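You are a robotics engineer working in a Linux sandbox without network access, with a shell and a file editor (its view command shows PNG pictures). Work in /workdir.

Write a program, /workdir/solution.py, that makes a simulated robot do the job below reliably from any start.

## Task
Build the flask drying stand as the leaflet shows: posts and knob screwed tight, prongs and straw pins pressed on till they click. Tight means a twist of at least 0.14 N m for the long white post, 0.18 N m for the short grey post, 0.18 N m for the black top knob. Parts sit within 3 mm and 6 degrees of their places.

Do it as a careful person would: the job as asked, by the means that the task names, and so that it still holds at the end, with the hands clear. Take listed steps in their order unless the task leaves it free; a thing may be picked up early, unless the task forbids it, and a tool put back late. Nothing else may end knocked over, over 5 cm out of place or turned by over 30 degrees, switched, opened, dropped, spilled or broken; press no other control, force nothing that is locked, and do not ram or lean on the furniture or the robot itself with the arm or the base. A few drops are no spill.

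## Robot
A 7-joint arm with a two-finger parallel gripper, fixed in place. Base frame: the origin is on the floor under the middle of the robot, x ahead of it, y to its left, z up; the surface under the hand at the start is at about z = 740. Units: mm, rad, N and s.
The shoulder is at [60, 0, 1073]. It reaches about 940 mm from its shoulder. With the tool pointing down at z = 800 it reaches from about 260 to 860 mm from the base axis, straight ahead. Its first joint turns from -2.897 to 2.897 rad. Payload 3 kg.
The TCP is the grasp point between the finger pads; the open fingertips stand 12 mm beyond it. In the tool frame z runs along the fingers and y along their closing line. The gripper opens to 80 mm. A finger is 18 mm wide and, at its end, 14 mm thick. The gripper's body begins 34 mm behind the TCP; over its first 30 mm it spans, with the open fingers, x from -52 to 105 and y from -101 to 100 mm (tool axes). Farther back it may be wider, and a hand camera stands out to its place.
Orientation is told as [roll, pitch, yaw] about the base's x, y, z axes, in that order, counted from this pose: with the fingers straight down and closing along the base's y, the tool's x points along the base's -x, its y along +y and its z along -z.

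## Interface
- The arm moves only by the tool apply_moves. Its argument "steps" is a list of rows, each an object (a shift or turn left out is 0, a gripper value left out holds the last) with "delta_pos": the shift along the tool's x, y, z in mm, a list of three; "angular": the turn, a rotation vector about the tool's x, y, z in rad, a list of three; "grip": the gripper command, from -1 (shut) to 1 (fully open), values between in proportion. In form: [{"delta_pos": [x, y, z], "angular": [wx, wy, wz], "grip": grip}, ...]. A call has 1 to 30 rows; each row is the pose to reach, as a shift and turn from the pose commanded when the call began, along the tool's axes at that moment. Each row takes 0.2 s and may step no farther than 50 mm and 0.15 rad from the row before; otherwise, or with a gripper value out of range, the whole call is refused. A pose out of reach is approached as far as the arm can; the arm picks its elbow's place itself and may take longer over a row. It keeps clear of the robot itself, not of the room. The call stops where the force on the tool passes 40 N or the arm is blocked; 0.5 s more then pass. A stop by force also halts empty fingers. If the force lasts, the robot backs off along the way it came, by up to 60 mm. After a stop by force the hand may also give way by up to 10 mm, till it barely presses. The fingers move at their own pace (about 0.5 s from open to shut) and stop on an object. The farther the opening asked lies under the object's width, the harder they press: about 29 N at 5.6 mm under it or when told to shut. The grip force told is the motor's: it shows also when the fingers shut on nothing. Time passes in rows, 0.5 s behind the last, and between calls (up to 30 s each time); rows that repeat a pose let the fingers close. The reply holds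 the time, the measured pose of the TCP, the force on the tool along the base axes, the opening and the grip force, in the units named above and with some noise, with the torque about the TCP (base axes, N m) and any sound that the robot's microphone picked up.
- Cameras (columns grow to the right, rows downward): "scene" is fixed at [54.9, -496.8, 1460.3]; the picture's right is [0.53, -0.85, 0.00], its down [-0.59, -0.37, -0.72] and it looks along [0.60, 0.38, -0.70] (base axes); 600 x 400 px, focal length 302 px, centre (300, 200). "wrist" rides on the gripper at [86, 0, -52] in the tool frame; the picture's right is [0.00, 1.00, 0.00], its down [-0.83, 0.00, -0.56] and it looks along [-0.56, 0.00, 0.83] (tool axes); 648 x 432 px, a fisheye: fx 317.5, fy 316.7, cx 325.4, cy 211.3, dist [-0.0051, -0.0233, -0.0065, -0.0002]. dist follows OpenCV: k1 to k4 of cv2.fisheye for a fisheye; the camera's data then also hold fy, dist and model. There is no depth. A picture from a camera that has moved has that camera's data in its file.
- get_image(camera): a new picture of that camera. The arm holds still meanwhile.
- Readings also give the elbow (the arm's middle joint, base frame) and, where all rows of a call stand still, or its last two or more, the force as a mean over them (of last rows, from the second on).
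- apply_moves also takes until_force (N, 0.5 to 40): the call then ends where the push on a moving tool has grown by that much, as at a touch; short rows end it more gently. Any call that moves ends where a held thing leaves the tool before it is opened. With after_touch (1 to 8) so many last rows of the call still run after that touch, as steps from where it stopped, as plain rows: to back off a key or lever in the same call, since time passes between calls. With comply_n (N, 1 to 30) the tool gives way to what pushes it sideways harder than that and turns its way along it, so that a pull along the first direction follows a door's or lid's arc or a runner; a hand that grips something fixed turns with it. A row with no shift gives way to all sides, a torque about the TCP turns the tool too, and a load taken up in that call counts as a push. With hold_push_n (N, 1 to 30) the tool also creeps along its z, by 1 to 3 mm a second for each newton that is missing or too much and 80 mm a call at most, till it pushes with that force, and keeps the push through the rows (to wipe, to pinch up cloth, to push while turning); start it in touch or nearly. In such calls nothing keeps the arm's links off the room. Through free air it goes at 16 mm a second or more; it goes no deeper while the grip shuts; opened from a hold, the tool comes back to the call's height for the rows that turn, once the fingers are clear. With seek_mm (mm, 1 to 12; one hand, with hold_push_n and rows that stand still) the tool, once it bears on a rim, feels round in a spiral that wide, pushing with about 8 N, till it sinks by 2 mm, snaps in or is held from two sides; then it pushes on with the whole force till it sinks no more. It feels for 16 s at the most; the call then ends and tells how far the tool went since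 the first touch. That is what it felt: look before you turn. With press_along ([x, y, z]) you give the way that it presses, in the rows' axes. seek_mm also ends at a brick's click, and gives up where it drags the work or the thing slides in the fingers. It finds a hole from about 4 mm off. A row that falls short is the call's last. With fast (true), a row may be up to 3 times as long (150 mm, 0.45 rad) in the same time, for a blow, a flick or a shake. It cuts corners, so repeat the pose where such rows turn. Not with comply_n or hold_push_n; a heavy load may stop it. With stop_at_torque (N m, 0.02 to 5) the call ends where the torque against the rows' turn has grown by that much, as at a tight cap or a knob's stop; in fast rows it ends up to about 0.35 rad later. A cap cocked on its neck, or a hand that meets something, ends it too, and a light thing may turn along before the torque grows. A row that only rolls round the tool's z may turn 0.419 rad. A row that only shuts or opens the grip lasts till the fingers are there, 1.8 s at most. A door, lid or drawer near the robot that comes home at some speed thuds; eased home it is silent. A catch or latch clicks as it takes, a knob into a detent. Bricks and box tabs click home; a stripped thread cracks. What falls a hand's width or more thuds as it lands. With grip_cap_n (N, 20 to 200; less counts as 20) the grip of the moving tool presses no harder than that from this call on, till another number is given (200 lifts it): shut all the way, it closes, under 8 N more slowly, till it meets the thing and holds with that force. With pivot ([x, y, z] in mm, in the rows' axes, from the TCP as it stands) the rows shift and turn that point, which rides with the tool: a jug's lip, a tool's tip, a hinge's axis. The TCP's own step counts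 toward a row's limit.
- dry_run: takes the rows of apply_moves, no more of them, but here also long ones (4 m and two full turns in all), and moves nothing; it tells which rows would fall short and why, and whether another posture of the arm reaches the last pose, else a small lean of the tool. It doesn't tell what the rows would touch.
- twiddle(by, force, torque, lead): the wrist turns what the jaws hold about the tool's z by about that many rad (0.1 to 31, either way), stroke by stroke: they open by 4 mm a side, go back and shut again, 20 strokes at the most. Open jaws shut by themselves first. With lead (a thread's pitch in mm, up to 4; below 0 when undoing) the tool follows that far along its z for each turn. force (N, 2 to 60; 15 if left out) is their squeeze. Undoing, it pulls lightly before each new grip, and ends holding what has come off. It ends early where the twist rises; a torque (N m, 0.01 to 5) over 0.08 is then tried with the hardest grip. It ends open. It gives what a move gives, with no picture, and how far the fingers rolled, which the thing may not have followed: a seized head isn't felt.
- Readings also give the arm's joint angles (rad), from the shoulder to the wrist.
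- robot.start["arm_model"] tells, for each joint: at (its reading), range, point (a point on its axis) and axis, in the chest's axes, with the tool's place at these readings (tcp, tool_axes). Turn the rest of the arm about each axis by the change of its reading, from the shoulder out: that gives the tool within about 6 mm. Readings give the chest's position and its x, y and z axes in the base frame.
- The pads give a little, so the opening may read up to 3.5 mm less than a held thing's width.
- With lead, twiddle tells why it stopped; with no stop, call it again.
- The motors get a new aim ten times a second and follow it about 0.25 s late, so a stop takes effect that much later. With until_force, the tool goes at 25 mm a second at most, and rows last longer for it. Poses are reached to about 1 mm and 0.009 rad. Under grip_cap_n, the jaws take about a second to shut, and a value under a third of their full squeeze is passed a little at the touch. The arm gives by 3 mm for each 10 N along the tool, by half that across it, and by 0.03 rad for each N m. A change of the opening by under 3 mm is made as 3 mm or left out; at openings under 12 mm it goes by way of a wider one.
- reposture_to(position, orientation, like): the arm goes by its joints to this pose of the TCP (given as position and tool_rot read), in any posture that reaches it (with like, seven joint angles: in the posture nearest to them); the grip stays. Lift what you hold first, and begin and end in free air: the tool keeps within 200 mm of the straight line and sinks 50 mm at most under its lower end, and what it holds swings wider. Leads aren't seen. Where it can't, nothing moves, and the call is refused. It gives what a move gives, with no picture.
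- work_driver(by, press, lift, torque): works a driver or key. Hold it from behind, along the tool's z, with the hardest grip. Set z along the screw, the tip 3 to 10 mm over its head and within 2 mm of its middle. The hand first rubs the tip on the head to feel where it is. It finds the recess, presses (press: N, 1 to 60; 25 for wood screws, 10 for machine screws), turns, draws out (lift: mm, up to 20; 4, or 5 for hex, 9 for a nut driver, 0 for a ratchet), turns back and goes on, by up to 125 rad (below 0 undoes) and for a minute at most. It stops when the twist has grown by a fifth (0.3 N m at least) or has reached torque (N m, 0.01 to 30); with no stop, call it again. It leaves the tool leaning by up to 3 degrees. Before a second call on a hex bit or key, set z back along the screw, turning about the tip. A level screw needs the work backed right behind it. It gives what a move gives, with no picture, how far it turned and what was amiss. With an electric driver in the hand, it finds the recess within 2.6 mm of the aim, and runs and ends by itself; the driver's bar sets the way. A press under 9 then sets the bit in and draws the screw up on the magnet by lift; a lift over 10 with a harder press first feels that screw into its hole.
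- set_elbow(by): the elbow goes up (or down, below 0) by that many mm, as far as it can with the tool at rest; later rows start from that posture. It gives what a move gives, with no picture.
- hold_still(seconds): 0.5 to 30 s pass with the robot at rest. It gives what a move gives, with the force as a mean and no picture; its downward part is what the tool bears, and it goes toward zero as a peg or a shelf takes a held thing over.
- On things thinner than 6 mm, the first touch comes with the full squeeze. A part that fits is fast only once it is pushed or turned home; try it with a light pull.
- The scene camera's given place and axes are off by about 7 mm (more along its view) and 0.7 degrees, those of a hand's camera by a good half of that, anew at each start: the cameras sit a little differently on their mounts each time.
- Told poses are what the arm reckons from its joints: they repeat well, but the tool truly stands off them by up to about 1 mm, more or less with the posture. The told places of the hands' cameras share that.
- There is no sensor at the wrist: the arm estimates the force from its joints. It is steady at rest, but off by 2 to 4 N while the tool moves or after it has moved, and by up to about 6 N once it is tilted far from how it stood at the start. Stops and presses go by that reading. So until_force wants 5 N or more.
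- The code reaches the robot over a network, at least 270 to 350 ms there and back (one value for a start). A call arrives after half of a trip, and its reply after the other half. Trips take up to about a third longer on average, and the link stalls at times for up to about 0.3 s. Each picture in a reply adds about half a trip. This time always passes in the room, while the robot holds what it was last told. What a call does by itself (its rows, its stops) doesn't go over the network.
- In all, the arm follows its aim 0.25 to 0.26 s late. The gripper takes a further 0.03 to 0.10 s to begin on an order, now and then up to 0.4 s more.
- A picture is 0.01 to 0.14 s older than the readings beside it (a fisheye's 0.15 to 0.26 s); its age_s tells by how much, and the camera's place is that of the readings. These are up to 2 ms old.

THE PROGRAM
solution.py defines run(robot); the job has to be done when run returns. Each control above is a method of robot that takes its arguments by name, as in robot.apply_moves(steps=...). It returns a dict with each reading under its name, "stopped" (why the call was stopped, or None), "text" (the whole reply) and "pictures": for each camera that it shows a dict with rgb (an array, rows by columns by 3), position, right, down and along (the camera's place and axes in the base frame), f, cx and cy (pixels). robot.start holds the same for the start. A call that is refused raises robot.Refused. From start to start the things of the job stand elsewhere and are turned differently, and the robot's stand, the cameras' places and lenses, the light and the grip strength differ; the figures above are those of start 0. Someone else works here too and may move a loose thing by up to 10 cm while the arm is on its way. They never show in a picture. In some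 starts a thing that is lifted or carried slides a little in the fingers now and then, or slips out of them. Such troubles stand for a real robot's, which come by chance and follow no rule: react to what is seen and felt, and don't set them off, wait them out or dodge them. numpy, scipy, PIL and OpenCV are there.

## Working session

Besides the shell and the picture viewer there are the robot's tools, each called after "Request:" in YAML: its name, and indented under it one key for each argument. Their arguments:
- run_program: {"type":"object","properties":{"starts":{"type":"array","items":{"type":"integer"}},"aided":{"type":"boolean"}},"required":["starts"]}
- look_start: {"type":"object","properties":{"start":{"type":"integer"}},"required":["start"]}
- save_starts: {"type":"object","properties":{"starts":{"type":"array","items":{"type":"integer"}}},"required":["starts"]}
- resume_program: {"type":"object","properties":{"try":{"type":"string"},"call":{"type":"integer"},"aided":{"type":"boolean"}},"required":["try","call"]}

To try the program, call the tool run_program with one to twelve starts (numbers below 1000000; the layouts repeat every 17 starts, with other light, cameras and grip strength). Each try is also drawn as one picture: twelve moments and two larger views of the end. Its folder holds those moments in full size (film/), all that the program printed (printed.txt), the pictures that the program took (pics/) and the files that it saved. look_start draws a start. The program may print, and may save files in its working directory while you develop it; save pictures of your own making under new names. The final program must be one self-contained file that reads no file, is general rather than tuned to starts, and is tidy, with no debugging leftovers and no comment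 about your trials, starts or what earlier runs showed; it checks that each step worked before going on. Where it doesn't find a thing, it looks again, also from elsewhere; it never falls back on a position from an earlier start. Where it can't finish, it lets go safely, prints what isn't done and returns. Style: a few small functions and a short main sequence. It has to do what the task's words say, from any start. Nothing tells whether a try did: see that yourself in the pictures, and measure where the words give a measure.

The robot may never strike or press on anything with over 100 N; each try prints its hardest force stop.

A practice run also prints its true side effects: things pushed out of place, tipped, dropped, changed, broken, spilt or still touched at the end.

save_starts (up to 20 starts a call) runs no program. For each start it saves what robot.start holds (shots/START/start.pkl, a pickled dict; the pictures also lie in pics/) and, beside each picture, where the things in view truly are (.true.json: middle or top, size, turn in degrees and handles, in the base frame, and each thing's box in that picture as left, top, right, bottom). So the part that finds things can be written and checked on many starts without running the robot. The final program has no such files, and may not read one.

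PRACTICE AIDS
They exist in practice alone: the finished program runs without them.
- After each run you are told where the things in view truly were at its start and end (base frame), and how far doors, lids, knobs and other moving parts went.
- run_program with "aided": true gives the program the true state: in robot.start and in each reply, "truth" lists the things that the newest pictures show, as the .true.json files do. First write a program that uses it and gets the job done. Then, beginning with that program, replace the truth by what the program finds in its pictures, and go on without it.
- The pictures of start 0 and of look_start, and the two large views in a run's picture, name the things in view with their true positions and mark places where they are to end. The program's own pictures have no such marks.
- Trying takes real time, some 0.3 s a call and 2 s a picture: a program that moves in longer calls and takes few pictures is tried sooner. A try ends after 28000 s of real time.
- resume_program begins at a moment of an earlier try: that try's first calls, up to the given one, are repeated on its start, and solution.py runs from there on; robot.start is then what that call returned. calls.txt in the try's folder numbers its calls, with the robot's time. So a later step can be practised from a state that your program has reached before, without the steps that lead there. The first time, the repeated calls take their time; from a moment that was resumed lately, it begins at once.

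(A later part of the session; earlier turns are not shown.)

```bash
cd /workdir && cat src/b_vision.py; cat tmp/mktray; cat tmp/mkres; cat tmp/t16.py; ls
```

```text
# ---------------------------------------------------------------- seeing

OPPONENTS = np.array([[1, 0, 0], [-1, -1, 1], [0, 1, 0]], np.float32)    # red - green, blue - green, green


class View:
    """One picture of the wrist camera, with the pixels that are free to look through."""

    def __init__(self, picture, tool, opening, mount):
        self.light = cv2.GaussianBlur(picture["rgb"].astype(np.float32), (0, 0), 0.7) + 12
        self.colour = np.log(self.light) @ OPPONENTS
        self.centre = np.array([picture["cx"], picture["cy"]])
        self.focal = np.array([picture["f"], picture["fy"]])
        self.dist = np.r_[np.asarray(picture["dist"])[::-1], 1]
        self.told = np.eye(4)
        self.told[:3, :3] = Rotation.from_matrix(np.c_[picture["right"], picture["down"], picture["along"]]).as_matrix()
        self.told[:3, 3] = picture["position"]
        self.tool = tool
        self.set_mount(mount)
        rows, columns = np.indices(self.light.shape[:2])
        self.free = (np.hypot(columns - self.centre[0], rows - self.centre[1]) < self.focal[0]).astype(np.uint8)
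        self.free[[0, 1, -2, -1]] = 0
        self.hide(apply(tool, piece) for piece in fingers(opening + 2) + fingers(opening) + [PALM])
        self.past_fingers = self.free

    def set_mount(self, mount):
        self.inverse = np.linalg.inv(self.told @ frame(*mount))

    def project(self, points):
        local = apply(self.inverse, points)
        radius = np.hypot(local[..., 0], local[..., 1]) + 1e-9
        angle = np.minimum(np.arctan2(radius, local[..., 2]), 1.3)
        scale = angle * np.polyval(self.dist, angle ** 2) / radius
        return self.centre + self.focal * local[..., :2] * scale[..., None]

    def sight(self, point):
        """A frame at the point, with x along the line of sight."""
        x, y, z = point - np.linalg.inv(self.inverse)[:3, 3]
        return frame(*point, np.arctan2(y, x), np.arctan2(-z, np.hypot(x, y)))

    def read(self, image, pixels):
        flat = pixels.reshape(-1, pixels.shape[-2], 2).astype(np.float32)
        return cv2.remap(image, flat, None, cv2.INTER_LINEAR).reshape(pixels.shape[:-1] + image.shape[2:])

    def flatten(self, points):
        local = apply(self.inverse, points)
        return local[:, :2] / np.maximum(local[:, 2:], 1.0)

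    def rim(self, piece, spacing):
        """Points all round the silhouette of a convex piece, so many pixels apart, and the way along it."""
        corners = piece[cv2.convexHull(self.flatten(piece).astype(np.float32), returnPoints=False).ravel()]
        corners = np.vstack([corners, corners[:1]])
        run = np.r_[0, np.cumsum(np.linalg.norm(np.diff(self.project(corners), axis=0), axis=1) + 1e-9)]
        stops = np.linspace(0, run[-1], max(8, int(run[-1] / spacing)) * 2 + 1)[1::2]
        side = np.searchsorted(run, stops) - 1
        along = corners[side + 1] - corners[side]
        return corners[side] + along * ((stops - run[side]) / np.diff(run)[side])[:, None], along

    def covers(self, piece, points):
        hull = cv2.convexHull(self.flatten(piece).astype(np.float32))[:, 0]
        edge = np.roll(hull, -1, 0) - hull
        offset = self.flatten(points)[:, None] - hull
        inward = (edge[:, 0] * offset[..., 1] - edge[:, 1] * offset[..., 0]) / (np.hypot(*edge.T) + 1e-12)
        return inward.min(1) > -0.003

    def hide(self, pieces):
        for piece in pieces:
            polygon = np.round(self.project(self.rim(piece, 3)[0])).astype(np.int32)
            cv2.fillPoly(self.free, [polygon], 0)

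    def look_past(self, things):
        """Leaves these things, and no others, out of the free pixels."""
        self.free = self.past_fingers.copy()
        self.hide(piece for thing in things for piece in thing.pieces())

    def outline(self, thing, spacing=3, marks=True):
        """The visible edge points of a thing, their outward normals in the picture, and which belong to marks."""
        pieces = thing.pieces()
        if not self.read(self.free, self.project(pieces[0])[None]).any():
            return np.zeros((0, 3)), np.zeros((0, 2)), np.zeros(0, bool)
        marks = [apply(thing.frame, mark) for mark in thing.kind.marks if marks]
        found = []
        for piece in pieces[:len(thing.kind.body)] + marks:
            points, along = self.rim(piece, spacing)
            is_mark = any(piece is mark for mark in marks)
            others = [] if is_mark else [other for other in pieces if other is not piece]
            keep = ~np.any([self.covers(other, points) for other in others] + [np.zeros(len(points))], 0)
            found.append(np.c_[points, along, np.full(len(points), is_mark)][keep])
        points, along, is_mark = np.hsplit(np.vstack(found), [3, 6])
        pixels = self.project(points)
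        normals = (self.project(points + 1e-3 * along) - pixels)[:, ::-1] * [1, -1]
        normals /= np.linalg.norm(normals, axis=1)[:, None] + 1e-12
        keep = self.read(self.free, np.stack([pixels + 2 * normals, pixels - 2 * normals])).all(0)
        return points[keep], normals[keep], is_mark[keep, 0] > 0

    def step(self, pixels, normals, outside, inside):
        """The change of colour from so many pixels outside an edge to so many inside it."""
        return self.read(self.colour, pixels - inside * normals) - self.read(self.colour, pixels + outside * normals)


def any_edge(step, kind):
    """How plainly a change of colour shows an edge."""
    return np.linalg.norm(step * [4, 4, 1], axis=-1)


def table_edge(step, kind):
    """The same against the table, which is bluer than everything on it and brighter than the dark parts."""
    return step @ np.float32([2.5, -2.5, -0.4 * (kind.colour in ("grey", "black"))])


def plainness(step, is_mark, cue, kind):
    return np.where(is_mark, -step[..., 2], cue(step, kind))


def scores(thing, views, motions, cue, slack):
    """For each motion of the thing, the share of its outline that lies within slack (mm) of an edge."""
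    found = []
    for view in views:
        gap = max(1.5, slack * view.focal[0] / np.linalg.norm(apply(view.inverse, thing.at)))
        points, normals, is_mark = view.outline(thing, max(3, gap), marks=slack < 1.5)
        if len(points):
            step = view.step(view.project(apply(motions, points)), normals, gap, gap)
            found.append(np.tanh(plainness(step, is_mark, cue, thing.kind) / 0.3))
    return np.hstack(found + [np.zeros((len(motions), 4))]).mean(1)


def quality(thing, views, cue=table_edge):
    return scores(thing, views, np.eye(4)[None], cue, 0)[0]


def search(thing, views, spans, pivot=None, cue=table_edge):
    """Moves the thing to its best match within spans (x, y, z, yaw, pitch, roll) about the pivot frame."""
    spans = np.array(spans, float)
    while spans[:3].max() > 2:
        about = frame(*thing.at) if pivot is None else pivot
        motions = about @ frames(grid(*[np.linspace(-s, s, 9) if s else [0] for s in spans])) @ np.linalg.inv(about)
        thing.frame = motions[np.argmax(scores(thing, views, motions, cue, spans[:3].max() / 6))] @ thing.frame
        spans /= 3


def edges_near(view, thing, reach):
    """For each outline point, the best edge within so many pixels: (points, normals, pixels, weights)."""
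    points, normals, is_mark = view.outline(thing, 2)
    if not len(points):
        return points, normals, normals, np.zeros(0)
    offsets = np.arange(-reach - 0.75, reach + 0.8, 0.25)
    pixels = view.project(points)
    across = view.read(view.light, pixels + offsets[:, None, None] * normals)
    power = plainness((across[:-6] - across[6:]) / (across.mean(0) + 1) @ OPPONENTS, is_mark, any_edge, thing.kind)
    offsets = offsets[3:-3]
    best = np.argmax(power * np.exp(-0.3 * (offsets[:, None] / reach) ** 2), 0)
    weights = np.clip(power[best, np.arange(len(best))] / 0.3, 0, 1) * (np.abs(offsets[best]) < reach)
    return points, normals, pixels + offsets[best, None] * normals, weights


def misses(view, edges, motion):
    points, normals, pixels, weights = edges
    return ((view.project(apply(motion, points)) - pixels) * normals).sum(1) * weights


def solve(residuals, scale):
    """Robust least squares, with a weak pull toward zero; scale is each unknown's likely size."""
    scale = np.array(scale, float)
    return scale * least_squares(lambda q: np.r_[residuals(q * scale), 0.3 * q], 0 * scale, loss="soft_l1", f_scale=0.4).x


def refine(thing, views, spans, pivot=None):
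    """Fits the outline to the nearest edges to a fraction of a pixel."""
    for reach in (3, 2):
        about = frame(*thing.at) if pivot is None else pivot
        edges = [edges_near(view, thing, reach) for view in views]

        def motion(shift):
            return about @ frame(*shift) @ np.linalg.inv(about)

        best = solve(lambda shift: np.hstack([misses(v, e, motion(shift)) for v, e in zip(views, edges)]), spans)
        thing.frame = motion(best) @ thing.frame


def on_table(kind, span):
    """Spans for a thing that can only slide and turn on the table."""
    size = np.abs(np.vstack(kind.body)[:, :2]).max()
    return span, span, 0, min(0.4, span / size) if kind.period else 0, 0, 0


def locate(thing, views, span):
    """Sharpens the place of a thing that is known to within span; tells whether it shows there."""
    search(thing, views, on_table(thing.kind, span), cue=any_edge)
    refine(thing, views, on_table(thing.kind, 3))
    return quality(thing, views, any_edge) > 0.6


def calibrate(base, views):
    """Finds how the camera truly sits on its mount from views of the base and the pads, and corrects the base."""
    sightings = [(view, kind) for view in views for kind in (BASE, PADS)]
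    for rough in (True, False):
        found = []
        for view, kind in sightings:
            view.free = view.past_fingers if kind is BASE else np.ones_like(view.free)
            thing = Thing(kind, base.frame if kind is BASE else view.tool)
            if rough:
                search(thing, [view], (12, 12, 12, 0, 0, 0) if kind is BASE else (7, 7, 7, 0, 0, 0), cue=any_edge)
                refine(thing, [view], (3, 3, 3, 0.02, 0.02, 0.02))
            found.append((edges_near(view, thing, 2), np.linalg.inv(thing.frame)))

        def residuals(unknown):
            for view in views:
                view.set_mount(unknown[:6])
            moved = base.frame @ frame(*unknown[6:])
            return np.hstack([misses(view, edges, (moved if kind is BASE else view.tool) @ back)
                              for (view, kind), (edges, back) in zip(sightings, found)])

        best = solve(residuals, (4, 4, 4, 0.01, 0.01, 0.01, 4, 4, 2, 0.02))
        residuals(best)
        base.frame = base.frame @ frame(*best[6:])
    return best[:6]


class TableMap:
    """How much the views show each place of a plane just above the table to differ from it."""

    xs, ys = np.arange(240, 1040, 3.0), np.arange(-740, 740, 3.0)

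    def __init__(self, views, height):
        points = grid(self.xs, self.ys, [TABLE + height]).reshape(len(self.xs), -1, 3)
        self.layers = [(view, view.project(points)) for view in views]
        contrast = self.contrast(BASE)
        areas = ndimage.label(ndimage.binary_opening((contrast < 0.37) & (contrast != 0), iterations=4))[0]
        bare = np.argwhere(areas == 1 + np.bincount(areas.ravel())[1:].argmax())[:, ::-1].astype(np.int32)
        self.inland = 3 * ndimage.distance_transform_edt(cv2.fillConvexPoly(0 * contrast, cv2.convexHull(bare), 1))

    def contrast(self, kind):
        total = seen = 0
        for view, pixels in self.layers:
            free = view.read(view.free, pixels) > 0
            layer = view.read(table_edge(view.colour, kind), pixels)
            total = total + free * (layer - np.percentile(layer[free], 30))
            seen = seen + free
        return (total / np.maximum(seen, 1)).astype(np.float32)

    def spots(self, kind):
        """Places where a patch of about this kind's size stands out from its surroundings, the plainest first."""
        contrast, radius = self.contrast(kind), kind.radius
        inner, smooth = (cv2.GaussianBlur(contrast, (0, 0), radius * k / 3) for k in (0.45, 0.2))
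        ring = lathe(((1.3 * radius + 9) / 3, 0))[::3, :2].round()
        lift = inner - np.percentile([ndimage.shift(smooth, way, order=0, mode="nearest") for way in ring], 70, 0)
        i, j = np.nonzero((lift == ndimage.maximum_filter(lift, int(radius / 2) | 1)) & (lift > 0.06) & (self.inland > 20))
        return [(self.xs[i[k]], self.ys[j[k]]) for k in np.argsort(-lift[i, j])]


def has_its_colour(thing, views):
    """Whether enough of the thing is in view, and no other colour suits it clearly better than its own."""
    outlines = [(view, *view.outline(thing.as_part(), marks=False)) for view in views]
    steps = [view.step(view.project(points), normals, 7, 2.5) for view, points, normals, _ in outlines if len(points)]
    if sum(map(len, steps)) <= 25:
        return False
    step = np.median(np.vstack(steps), 0)
    off = {name: np.linalg.norm((step - colour) * [1, 1, 0.22]) for name, colour in COLOURS.items()}
    return off[thing.kind.colour] < min(off.values()) + 0.06


def shows(thing, views):
    """Whether the views show this very thing here."""
    return quality(thing, views, any_edge) > 0.7 and has_its_colour(thing, views) and merit(thing, views) > 0.3


def shows_mouth(cup, view):
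    """Whether the end that is taken for the cup's top is the dark, open one."""
    end, side = view.read(view.colour, view.project(apply(cup.frame, [[(0, 0, 71), (20, 0, 40)]])))[0, :, 2]
    return end < side - 0.7


def merit(thing, views):
    """How exactly the outline fits, for choosing among guesses that are much alike."""
    found = [(view, edges_near(view, thing, 2.5)) for view in views]
    errors = np.hstack([np.abs(misses(view, edges, np.eye(4))) + np.maximum(2 - 4 * edges[3], 0) for view, edges in found])
    return quality(thing, views) + quality(thing, views, any_edge) - np.minimum(np.r_[errors, 2], 2).mean()


def best_guess(guesses, views, span):
    for guess in guesses:
        search(guess, views, on_table(guess.kind, span))
    best = sorted(guesses, key=lambda guess: quality(guess, views) + quality(guess, views, any_edge))[-3:]
    for guess in best:
        refine(guess, views, on_table(guess.kind, 3))
    return max(best, key=lambda guess: merit(guess, views))


def guess_at(spot, kind, views):
    """The best fit of a kind near a spot on the table, whichever way it is turned."""
    span = max(0.8 * kind.radius, 22 if kind.upright else 16)
    yaws = np.arange(0, kind.period, 1.4 * on_table(kind, span)[3]) if kind.period else [0]
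    return best_guess([Thing(kind, frame(*spot, TABLE, yaw)) for yaw in yaws], views, span)


def find_parts(table, views, known, wanted, may_lie):
    """Looks all over the table for the wanted kinds, each as often as it is listed."""
    found = []
    for kind in filter(wanted.count, PARTS):
        for view in views:
            view.look_past(known + found)
        poses = [kind, FALLEN[kind]] if may_lie and kind in FALLEN else [kind]
        guesses = [guess_at(spot, pose, views) for spot in table.spots(kind)[:6 if kind.radius > 40 else 14] for pose in poses]
        taken = []
        for guess in sorted(guesses, key=lambda guess: -merit(guess, views)):
            if shows(guess, views) and all(np.linalg.norm(guess.at - other.at) > 20 for other in found + taken):
                taken.append(guess)
        found += taken[:wanted.count(kind)]
    return found
#!/usr/bin/env python
# mktray run : solution.py that slides the tray in from that run's line_up and measures it; prints the call to resume from
import sys,re,glob,pickle
L=open(f'/workdir/runs/{sys.argv[1]}/log.txt').read().split('\n'); l=[l for l in L if '< line_up' in l][0]
call=int(l[1:5]); seat=[float(x) for x in re.findall(r'-?\d+\.?\d*',l.split('line_up')[1])[:5]]
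S=[s for s in pickle.load(open(f'/workdir/runs/{sys.argv[1]}/snaps.pkl','rb')) if s['done']==1][0]
src=''.join(open(f).read() for f in sorted(glob.glob('/workdir/src/[a-z]_*.py')))
src+=f'''
def build(arm, bench):
    arm.mount, arm.offset = np.array({S['mount'].tolist()}), np.array({S['offset'].tolist()}); arm.opening=0.
    arm.note(arm.reply, np.eye(4))
    slide_in(arm, STEPS[0], np.array({seat})); print('stop-seat', arm.pose - {seat}); arm.jaws(48); arm.move(raised(arm.pose,55),stride=20)
    v=arm.look(); base=Thing(BASE, np.array({S['fixed'][0][1].tolist()})); b0=base.at.copy(); v.look_past([]); locate(base,[v],7)
    TAB=Kind('tab','light',[slab((-80.1,-56),(-14.9,14.9),(1.5,19.3),1)],period=2*np.pi)
    tab=Thing(TAB,base.frame@frame(-29,0,10)); search(tab,[v],(5,3,0,0,0,0),cue=any_edge); refine(tab,[v],(2,2,0.3,0.02,0,0))
    print('tab',(np.linalg.inv(base.frame)@tab.frame)[:3,3],'base moved',base.at-b0)
def withdraw(arm,bench): pass
'''
open('/workdir/solution.py','w').write(src); print('call',call)
#!/usr/bin/env python
# mkres run pic [done] : solution.py that goes on from the state of that snapshot
import sys,pickle,glob,numpy as np
S=[s for s in pickle.load(open(f'/workdir/runs/{sys.argv[1]}/snaps.pkl','rb')) if s['pic']<=int(sys.argv[2])][-1]
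done=int(sys.argv[3]) if len(sys.argv)>3 else S['done']
src=''.join(open(f).read() for f in sorted(glob.glob('/workdir/src/[a-z]_*.py')))
src+=f'''
def find_base(arm, bench):
    arm.mount, arm.offset = np.array({S['mount'].tolist()}), np.array({S['offset'].tolist()})
    arm.note(arm.reply, np.eye(4))
    bench.base, bench.leaflet = Thing(BASE, np.array({S['fixed'][0][1].tolist()})), Thing(LEAFLET, np.array({S['fixed'][1][1].tolist()}))
    bench.done = STEPS[:{done}]; bench.table = True
    try: recover(arm, bench); take_stock(arm, bench); stand_up(arm, bench)
    except Trouble as t: print('first', t)
'''
for f in sys.argv[4:]: src+=open(f).read()
open('/workdir/solution.py','w').write(src); print('done',done)
exec(open('dv.py').read())
import re
TAB=Kind('tab','light',[slab((-80.1,-56),(-14.9,14.9),(1.5,19.3),1)],period=2*np.pi)
ims=[]
for run in sorted(os.listdir('../runs')):
    if run[:3] not in sys.argv[1].split(','): continue
    try: S=[s for s in snaps(run,by=['g'],pics=range(60)) if s['done']==1][0]
    except Exception as e: print(run,e); continue
    v=S['view']; base=S['fixed'][0]; v.look_past(S['loose']); ok=locate(base,[v],7)
    tab=Thing(TAB,base.frame@frame(-29,0,10)); search(tab,[v],(5,3,0,0,0,0),cue=any_edge); refine(tab,[v],(2,2,0.3,0.02,0,0))
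    rel=(np.linalg.inv(base.frame)@tab.frame)
    L=open(f'../runs/{run}/log.txt').read().split('\n'); i=[k for k,l in enumerate(L) if '< line_up' in l][0]
    seat=np.array(re.findall(r'-?\d+\.?\d*',L[i].split('line_up')[1])[:5],float)
    j=[k for k in range(i,i+40) if "'until_force': 7" in L[k]][-1]
    pos=np.array(re.findall(r'-?\d+\.?\d*',L[j].split('}')[1])[:3],float)
    print(run,ok,'tab',rel[:3,3],round(heading(rel),3),'q',round(quality(tab,[v],any_edge),2),'stop-seat',pos-seat[:3],'z',pos[2],L[j].split('}')[1].split('j [')[0].split(']',1)[1],'TOUCH' * ('stopped' in L[j]),'yaw',seat[3])
    ims.append(zoom(v,[tab,base],300,half=45))
save('a.png',tile(ims,6))
__pycache__
arm0.py
arm1.py
build.sh
lib0.py
pics
runs
shots
solution.py
src
start0
tmp
```

Request:
resume_program:
  try: "043_start85"
  call: 279

```text
start 85: the program ran to its end; ended at 569 s after 1 calls; force stops 0; side effects: none; picture: runs/044_start85/film.png
truly, at the start (base frame, mm): white drip tray middle [501.0, 343.0, 750.0], turned 53.0 degrees; green prong tip middle [877.0, 295.0, 752.0], turned -163.0 degrees; green prong tip middle [721.0, 297.0, 752.0], turned -58.0 degrees; green prong tip middle [649.0, -300.0, 752.0], turned 76.0 degrees; green prong tip middle [548.0, 51.0, 752.0], turned 33.0 degrees; brush cup middle [781.0, 181.0, 776.0], turned 166.0 degrees; green lid dish middle [539.0, -73.0, 750.0], turned -103.0 degrees; seal hanger middle [741.0, -319.0, 750.0], turned 48.0 degrees; flask prong middle [578.0, 171.0, 809.0], turned 19.0 degrees; flask prong middle [787.0, 279.0, 809.0], turned 68.0 degrees; flask prong middle [539.0, -266.0, 809.0], turned 100.0 degrees; flask prong middle [487.0, -398.0, 809.0], turned 78.0 degrees; straw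 pin middle [671.0, 197.0, 790.0], turned -56.0 degrees; straw pin middle [718.0, 249.0, 790.0], turned -124.0 degrees; long white post middle [624.0, -440.0, 795.0], turned 20.0 degrees; short grey post middle [650.0, -210.0, 782.0], turned -50.0 degrees
truly, at the end (base frame, mm): white drip tray middle [682.0, -19.0, 758.0], turned -90.0 degrees; green prong tip middle [877.0, 295.0, 752.0], turned -163.0 degrees; green prong tip middle [721.0, 297.0, 752.0], turned -58.0 degrees; green prong tip middle [649.0, -300.0, 752.0], turned 76.0 degrees; green prong tip middle [480.0, 148.0, 752.0], turned 36.0 degrees; brush cup middle [781.0, 181.0, 776.0], turned 166.0 degrees; green lid dish middle [766.0, -20.0, 866.0], turned -102.0 degrees; seal hanger middle [773.0, -29.0, 938.0], turned 32.0 degrees; flask prong middle [578.0, 171.0, 809.0], turned 19.0 degrees; flask prong middle [787.0, 279.0, 809.0], turned 68.0 degrees; flask prong middle [539.0, -266.0, 809.0], turned 100.0 degrees; flask prong middle [487.0, -398.0, 809.0], turned 78.0 degrees; straw pin middle [671.0, 197.0, 790.0], turned -56.0 degrees; straw pin middle [718.0, 249.0, 790.0], turned -124.0 degrees; long white post middle [766.0, -19.0, 833.0], turned 52.0 degrees; short grey post middle [766.0, -19.0, 918.0], turned 26.0 degrees
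```

```bash
cd /workdir && sed -n 1,400p runs/043_start85/log.txt | grep -n "carry_out" ; awk '$0 ~ /^\[ *(2[0-9][0-9]|3[0-4][0-9]) /' runs/043_start85/log.txt | grep -E "stop_at|carry|apply 2 " | cut -c1-230 | head -60
```

```text
60:[  38 p 16 t  69.6] > carry_out (0, 'drip tray')
138:[  91 p 27 t 199.1] > carry_out (1, 'long white post')
218:[ 157 p 32 t 313.2] > carry_out (2, 'lid dish')
231:[ 163 p 34 t 326.4] ! carry_out the lid dish is not where it was
267:[ 179 p 40 t 354.0] > carry_out (2, 'lid dish')
302:[ 200 p 45 t 423.7] > carry_out (3, 'short grey post')
375:[ 259 p 50 t 531.0] > carry_out (4, 'seal hanger')
[ 200 p 45 t 423.7] > carry_out (3, 'short grey post')
[ 207 p 47 t 437.5]      apply 2  [ 649.6 -209.4  794.7] [ 0.    0.   -1.74] F [-1.  1.  0.] Tz 0.03 w 40.3 j [-0.03  0.68 -0.32  1.9   0.35  0.62  1.17]  
[ 214 p 49 t 450.6]      apply 2  [765.  -19.9 946.4] [ 0.    0.   -0.03] F [-0.  1. -1.] Tz 0.04 w 20.7 j [ 0.03  0.61 -0.07  1.52  0.04  1.02 -0.03]  
[ 220 p 49 t 461.1]      apply 2  [765.7 -19.3 934.3] [ 0.    0.   -0.03] F [0. 1. 0.] Tz -0.04 w 39.5 j [ 0.03  0.62 -0.07  1.53  0.04  0.99 -0.03]  
[ 222 p 49 t 464.9]      apply 2  [765.7 -19.1 934.7] [-0.   -0.   -3.13] F [ 0.  1. -0.] Tz -0.01 w 39.5 j [-0.41  0.68  0.48  1.51 -0.34  1.03 -2.99]  
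[ 224 p 49 t 471.0]      apply 12 {'stop_at_torque': 0.25} [765.2 -19.9 933.3] [ 0.   -0.   -1.55] F [ 1. -2.  1.] Tz -0.06 w 20.7 j [ 0.22  0.64 -0.31  1.53  0.22  1.    1.4 ]  
[ 227 p 49 t 476.9]      apply 2  [765.7 -19.2 933.4] [-0.01 -0.    3.06] F [-0.  1. -1.] Tz -0.05 w 39.5 j [-0.41  0.68  0.48  1.52 -0.34  1.03 -2.9 ]  
[ 229 p 49 t 481.5]      apply 12 {'stop_at_torque': 0.25} [765.5 -19.9 932.5] [ 0.    0.   -1.64] F [ 1. -2. -0.] Tz -0.07 w 20.7 j [ 0.22  0.65 -0.31  1.52  0.23  1.    1.49]  
[ 232 p 49 t 487.3]      apply 2  [765.  -19.5 932.5] [-0.01 -0.    3.06] F [-2.  1. -1.] Tz -0.22 w 39.8 j [-0.4   0.68  0.46  1.52 -0.33  1.03 -2.9 ]  
[ 234 p 49 t 493.0]      apply 12 {'stop_at_torque': 0.25} [765.6 -20.6 931.7] [ 0.    0.   -1.65] F [ 1. -2. -1.] Tz -0.14 w 20.7 j [ 0.24  0.65 -0.33  1.52  0.24  1.    1.49]  
[ 237 p 49 t 499.0]      apply 2  [765.1 -21.  931.1] [-0.   -0.    3.05] F [0. 1. 1.] Tz 0.01 w 39.8 j [-0.41  0.68  0.48  1.52 -0.34  1.02 -2.9 ]  
[ 238 p 49 t 500.3]      apply 2  [765.1 -19.4 931.2] [-0.   -0.    3.05] F [-1.  1.  0.] Tz -0.09 w 39.8 j [-0.41  0.68  0.48  1.52 -0.34  1.02 -2.89]  
[ 240 p 49 t 504.9]      apply 12 {'stop_at_torque': 0.25} [765.4 -20.5 930.5] [ 0.    0.   -1.65] F [ 1. -0.  0.] Tz -0.06 w 20.7 j [ 0.23  0.65 -0.32  1.52  0.23  1.    1.49]  
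[ 243 p 49 t 510.8]      apply 2  [765.2 -19.5 930.2] [-0.   -0.01  3.05] F [ 0.  1. -1.] Tz 0.0 w 39.8 j [-0.39  0.68  0.46  1.51 -0.33  1.03 -2.9 ]  
[ 245 p 49 t 513.8]      apply 12 {'stop_at_torque': 0.25} [764.8 -18.9 930.1] [ 0.   -0.    2.21] F [-1.  1.  0.] Tz -0.15 w 20.7 j [-0.28  0.65  0.32  1.52 -0.23  1.   -2.11] stopped in row 3: the torque grew by the amount asked
[ 248 p 49 t 517.9]      apply 2  [765.9 -19.9 929.7] [ 0.   -0.   -2.97] F [0. 1. 1.] Tz -0.09 w 39.5 j [-0.43  0.7   0.51  1.51 -0.37  1.03 -3.13]  
[ 250 p 49 t 520.4]      apply 5 {'stop_at_torque': 0.25} [764.9 -20.3 929.5] [-0.   -0.01 -3.01] F [-3.  2.  0.] Tz 0.01 w 21.0 j [-0.42  0.69  0.5   1.51 -0.37  1.03 -3.1 ] stopped in row 2: the torque grew by the amount asked; 
[ 253 p 49 t 524.0]      apply 2  [765.8 -19.9 930.6] [ 0.    0.   -2.91] F [0. 2. 1.] Tz -0.05 w 40.0 j [-0.44  0.7   0.52  1.52 -0.38  1.03 -3.19]  
[ 255 p 49 t 526.7]      apply 5 {'stop_at_torque': 0.25} [765.7 -20.2 930.6] [0.   0.   2.75] F [ 0.  1. -0.] Tz -0.09 w 20.7 j [-0.36  0.67  0.41  1.52 -0.3   1.01 -2.61] stopped in row 3: the torque grew by the amount asked; th
[ 256 p 49 t 528.0]      apply 2  [765.9 -20.3 930.4] [0.   0.   2.05] F [-0.  1. -1.] Tz 0.09 w 21.0 j [-0.27  0.65  0.29  1.52 -0.21  1.   -1.96]  
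[ 259 p 50 t 531.0] > carry_out (4, 'seal hanger')
[ 267 p 52 t 546.4]      apply 2  [ 732.4 -312.5  762. ] [ 0.   -0.    0.09] F [-0.  0. -2.] Tz 0.14 w 44.0 j [-0.39  1.03 -0.06  1.28  0.08  0.83 -0.56]  
[ 276 p 54 t 564.9]      apply 2 {'until_force': 10} [766.2 -20.1 950.1] [ 0.   -0.01 -0.19] F [-1.  1.  3.] Tz 0.17 w 24.6 j [-0.    0.6  -0.03  1.52  0.02  1.02  0.15]  
[ 279 p 55 t 568.0] > carry_out (5, 'top knob')
[ 286 p 57 t 581.0]      apply 2  [ 364.3 -122.4  756.3] [ 0.    0.08 -0.38] F [-1.  0. -0.] Tz -0.09 w 49.8 j [-0.25  0.29 -0.07  2.83  0.25  0.1  -0.18]  
[ 301 p 60 t 604.8]      apply 2  [ 407.9 -188.2  755.6] [ 0.  -0.  -0.5] F [-0.  1.  0.] Tz 0.02 w 50.4 j [-0.3   0.38 -0.1   2.67  0.41  0.1  -0.3 ]  
[ 308 p 62 t 616.8]      apply 2  [766.2 -20.2 979. ] [ 0.    0.   -0.03] F [-0.  1. -1.] Tz 0.09 w 31.4 j [ 0.08  0.58 -0.14  1.49  0.09  1.08 -0.05]  
[ 315 p 62 t 629.2]      apply 2  [766.8 -20.6 970.2] [ 0.    0.   -0.03] F [ 0. -0. -1.] Tz -0.08 w 50.4 j [ 0.08  0.59 -0.14  1.49  0.09  1.07 -0.05]  
[ 317 p 62 t 633.0]      apply 2  [765.9 -20.7 969.8] [0.   0.   3.11] F [-1.  0. -0.] Tz -0.1 w 50.4 j [-0.34  0.62  0.39  1.49 -0.26  1.08 -3.  ]  
[ 319 p 62 t 639.1]      apply 12 {'stop_at_torque': 0.25} [765.9 -20.3 969. ] [ 0.    0.   -1.59] F [-0.  2. -0.] Tz -0.09 w 31.4 j [ 0.28  0.62 -0.39  1.5   0.26  1.08  1.42]  
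[ 322 p 62 t 645.0]      apply 2  [765.6 -20.4 969.4] [ 0.   -0.    3.03] F [-1. -0. -1.] Tz -0.12 w 50.4 j [-0.33  0.62  0.39  1.49 -0.25  1.09 -2.92]  
[ 324 p 62 t 650.2]      apply 12 {'stop_at_torque': 0.25} [765.9 -20.6 968.7] [ 0.    0.   -1.67] F [-1.  1.  1.] Tz -0.09 w 31.1 j [ 0.28  0.62 -0.4   1.5   0.26  1.08  1.49]  
[ 327 p 62 t 656.1]      apply 2  [765.9 -20.3 968.4] [ 0.   -0.    3.03] F [-0.  1.  0.] Tz -0.1 w 50.1 j [-0.34  0.62  0.39  1.49 -0.26  1.08 -2.92]  
[ 329 p 62 t 661.1]      apply 12 {'stop_at_torque': 0.25} [765.8 -20.  967.5] [ 0.   -0.   -1.68] F [0. 1. 0.] Tz -0.1 w 31.1 j [ 0.28  0.62 -0.39  1.5   0.25  1.08  1.51]  
[ 332 p 62 t 667.0]      apply 2  [766.  -20.8 967.3] [ 0.   -0.    3.04] F [-1.  2. -1.] Tz 0.02 w 50.1 j [-0.31  0.62  0.36  1.49 -0.24  1.08 -2.94]  
[ 334 p 62 t 672.0]      apply 12 {'stop_at_torque': 0.25} [765.8 -20.2 966.4] [ 0.    0.   -1.66] F [-1.  1.  0.] Tz -0.15 w 31.1 j [ 0.27  0.62 -0.38  1.5   0.25  1.07  1.5 ]  
[ 337 p 62 t 677.9]      apply 2  [765.5 -19.8 966.3] [-0.   -0.    3.03] F [ 0.  1. -1.] Tz -0.15 w 50.1 j [-0.33  0.62  0.38  1.5  -0.24  1.08 -2.93]  
[ 339 p 62 t 683.0]      apply 12 {'stop_at_torque': 0.25} [765.5 -20.3 965.4] [-0.   -0.   -1.66] F [ 0.  0. -0.] Tz 0.0 w 31.1 j [ 0.27  0.62 -0.37  1.5   0.24  1.07  1.5 ]  
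[ 342 p 62 t 688.8]      apply 2  [765.7 -19.7 965.7] [-0.   -0.01  3.03] F [-1.  0.  0.] Tz 0.05 w 50.1 j [-0.34  0.62  0.39  1.49 -0.25  1.08 -2.92]  
[ 344 p 62 t 694.0]      apply 12 {'stop_at_torque': 0.25} [765.5 -20.1 964.6] [-0.   -0.   -1.66] F [ 0. -1. -0.] Tz -0.12 w 31.1 j [ 0.28  0.62 -0.39  1.5   0.26  1.07  1.49]  
[ 347 p 62 t 699.9]      apply 2  [765.7 -19.6 965.9] [ 0.   -0.    3.03] F [-1.  1. -0.] Tz -0.11 w 50.1 j [-0.31  0.62  0.36  1.49 -0.24  1.07 -2.93]  
[ 348 p 62 t 701.2]      apply 2  [766.  -19.8 964.7] [ 0.   -0.    3.03] F [-0.  1.  0.] Tz -0.03 w 50.1 j [-0.31  0.62  0.36  1.5  -0.24  1.07 -2.93]  
```

```bash
cd /workdir && cat > solution.py <<'EOF'
import numpy as np
def still(robot, tag):
    r = robot.hold_still(seconds=6)
    print(tag, r["wrist_torque"], r["tool_rot"], r["joint angles"][6], r["grip_width"], r["grasp_force"])
    return r
def roll(robot, by, grip=-1, **k):
    t = np.linspace(0, by, int(abs(by)/0.4)+2)[1:]
    r = robot.apply_moves(steps=[{"angular":[0,0,float(a)],"grip":grip} for a in t], **k)
    print('roll', by, r["wrist_torque"], r["tool_rot"], r["stopped"], r["text"][r["text"].find("heard"):][:40] if "heard" in r["text"] else "")
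def run(robot):
    print(still(robot, "gripped")["text"])
    still(robot, "gripped")
    for k in range(3):
        roll(robot, 0.3)
        still(robot, "gripped")
    robot.apply_moves(steps=[{"grip":0}]*2)
    still(robot, "open")
    still(robot, "open")
    roll(robot, 0.3, 0)
    still(robot, "open")
    roll(robot, -0.3, 0)
    still(robot, "open")
EOF
grep -n "Tz" runs/043_start85/log.txt | sed -n 1,3p; cat tmp/t22.py
```

```text
1:[   1 p  0 t   0.9]      apply 1  [ 478.5   80.9 1064.4] [0. 0. 0.] F [0. 0. 0.] Tz 0.0 w 80.1 j [ 0.18 -0.36  0.01  2.47  0.    1.03  0.19]  
2:[   2 p  0 t   3.3]      apply 7  [ 500.2  330.5 1079.6] [-0.   0.3 -0. ] F [-0.  2.  0.] Tz -0.17 w 80.1 j [0.36 0.16 0.24 1.82 0.13 1.42 0.57]  
4:[   4 p  1 t   6.6]      apply 9  [ 519.6   -0.5 1079.4] [ 0.   0.3 -0. ] F [-1.  2.  0.] Tz -0.06 w 80.1 j [ 0.06 -0.09 -0.06  2.1  -0.    1.42  0.  ]  
import re,sys
import numpy as np
for run in sys.argv[1:]:
    L=open(f'/workdir/runs/{run}/log.txt').read()
    for blk in L.split('> carry_out ')[1:]:
        name=blk.split("'")[1]
        if 'stop_at_torque' not in blk: continue
        out=[]; prev=None; tot=0; last=False
        for l in blk.split('< line_up')[1].split('\n'):
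            m=re.search(r'apply (\d+) (\{.*?\})? *\[(.*?)\] \[(.*?)\] F \[(.*?)\] Tz (\S+) w (\S+) j \[(.*?)\](.*)',l)
            if not m: continue
            yaw=float(m[4].split()[2]); z=float(m[3].split()[2]); w=float(m[7])
            if 'stop_at' in l or (last and m[1]=='2'):
                d=(prev-yaw+0.5)%(2*np.pi)-0.5; tot+=d
                g=re.search(r'torque grew.*?([\d.]+) N m',l)
                out.append(f"{d:.2f}{'!' if 'stopped' in l else ''}({m[6]})")
            last='stop_at' in l; prev=yaw
        print(run[-2:],name[:9],f'{tot/6.283:.2f}',' '.join(out))
```

Request:
resume_program:
  try: "043_start85"
  call: 256

```text
start 85: the program ran to its end; ended at 597 s after 15 calls; force stops 0; side effects: none; picture: runs/045_start85/film.png
truly, at the start (base frame, mm): white drip tray middle [501.0, 343.0, 750.0], turned 53.0 degrees; green prong tip middle [877.0, 295.0, 752.0], turned -163.0 degrees; green prong tip middle [721.0, 297.0, 752.0], turned -58.0 degrees; green prong tip middle [649.0, -300.0, 752.0], turned 76.0 degrees; green prong tip middle [548.0, 51.0, 752.0], turned 33.0 degrees; brush cup middle [781.0, 181.0, 776.0], turned 166.0 degrees; green lid dish middle [539.0, -73.0, 750.0], turned -103.0 degrees; seal hanger middle [741.0, -319.0, 750.0], turned 48.0 degrees; flask prong middle [578.0, 171.0, 809.0], turned 19.0 degrees; flask prong middle [787.0, 279.0, 809.0], turned 68.0 degrees; flask prong middle [539.0, -266.0, 809.0], turned 100.0 degrees; flask prong middle [487.0, -398.0, 809.0], turned 78.0 degrees; straw pin middle [671.0, 197.0, 790.0], turned -56.0 degrees; straw pin middle [718.0, 249.0, 790.0], turned -124.0 degrees; long white post middle [624.0, -440.0, 795.0], turned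 20.0 degrees; short grey post middle [650.0, -210.0, 782.0], turned -50.0 degrees
truly, at the end (base frame, mm): white drip tray middle [682.0, -19.0, 758.0], turned -90.0 degrees; green prong tip middle [877.0, 295.0, 752.0], turned -163.0 degrees; green prong tip middle [721.0, 297.0, 752.0], turned -58.0 degrees; green prong tip middle [649.0, -300.0, 752.0], turned 76.0 degrees; green prong tip middle [480.0, 148.0, 752.0], turned 36.0 degrees; brush cup middle [781.0, 181.0, 776.0], turned 166.0 degrees; green lid dish middle [766.0, -20.0, 866.0], turned -102.0 degrees; seal hanger middle [741.0, -319.0, 750.0], turned 48.0 degrees; flask prong middle [578.0, 171.0, 809.0], turned 19.0 degrees; flask prong middle [787.0, 279.0, 809.0], turned 68.0 degrees; flask prong middle [539.0, -266.0, 809.0], turned 100.0 degrees; flask prong middle [487.0, -398.0, 809.0], turned 78.0 degrees; straw pin middle [671.0, 197.0, 790.0], turned -56.0 degrees; straw pin middle [718.0, 249.0, 790.0], turned -124.0 degrees; long white post middle [766.0, -19.0, 833.0], turned 52.0 degrees; short grey post middle [766.0, -19.0, 918.0], turned 26.0 degrees
gripped [-0.21, 0.15, -0.03] [-0.002, 0.0, 2.047] -1.958 21.0 23.6
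time: 534.9
position: [765.8, -20.4, 930.6]
tool_rot: [-0.002, 0.0, 2.047]
force: [-0.5, 1.6, -1.0]
mean force: [-0.5, 1.51, -0.95]
wrist_torque: [-0.21, 0.15, -0.03]
grip_width: 21.0
grasp_force: 23.6
joint angles: [-0.265, 0.649, 0.295, 1.525, -0.211, 0.998, -1.958]
elbow: [311.1, -43.1, 1276.8]
chest position: [0.1, 0.1, 1073.0]
chest axes: [[1.0, 0.0, 0.0], [0.0, 1.0, 0.0], [0.0, 0.0, 1.0]]
gripped [-0.19, 0.14, -0.04] [0.0, 0.0, 2.045] -1.958 21.0 23.6
roll 0.3 [-0.01, 0.08, 0.08] [0.0, -0.002, 1.749] None 
gripped [-0.02, 0.08, 0.02] [0.0, -0.002, 1.749] -1.681 20.4 24.2
roll 0.3 [-0.12, 0.07, 0.05] [0.0, -0.002, 1.448] None 
gripped [-0.12, 0.04, -0.07] [0.0, -0.002, 1.447] -1.401 21.0 23.5
roll 0.3 [-0.22, 0.11, 0.13] [-0.002, -0.005, 1.155] None 
gripped [-0.21, 0.13, -0.02] [0.0, -0.005, 1.15] -1.124 20.7 24.3
open [-0.11, 0.17, -0.1] [0.0, -0.005, 1.15] -1.126 39.5 0.0
open [-0.11, 0.16, -0.1] [0.0, -0.005, 1.15] -1.126 39.5 0.1
roll 0.3 [-0.05, 0.01, -0.08] [-0.007, -0.002, 0.841] None 
open [-0.01, 0.04, 0.06] [-0.007, 0.0, 0.846] -0.838 39.5 0.0
roll -0.3 [-0.06, 0.03, -0.05] [-0.007, 0.0, 1.154] None 
open [-0.13, 0.05, -0.05] [-0.007, 0.0, 1.147] -1.117 39.5 0.0
```

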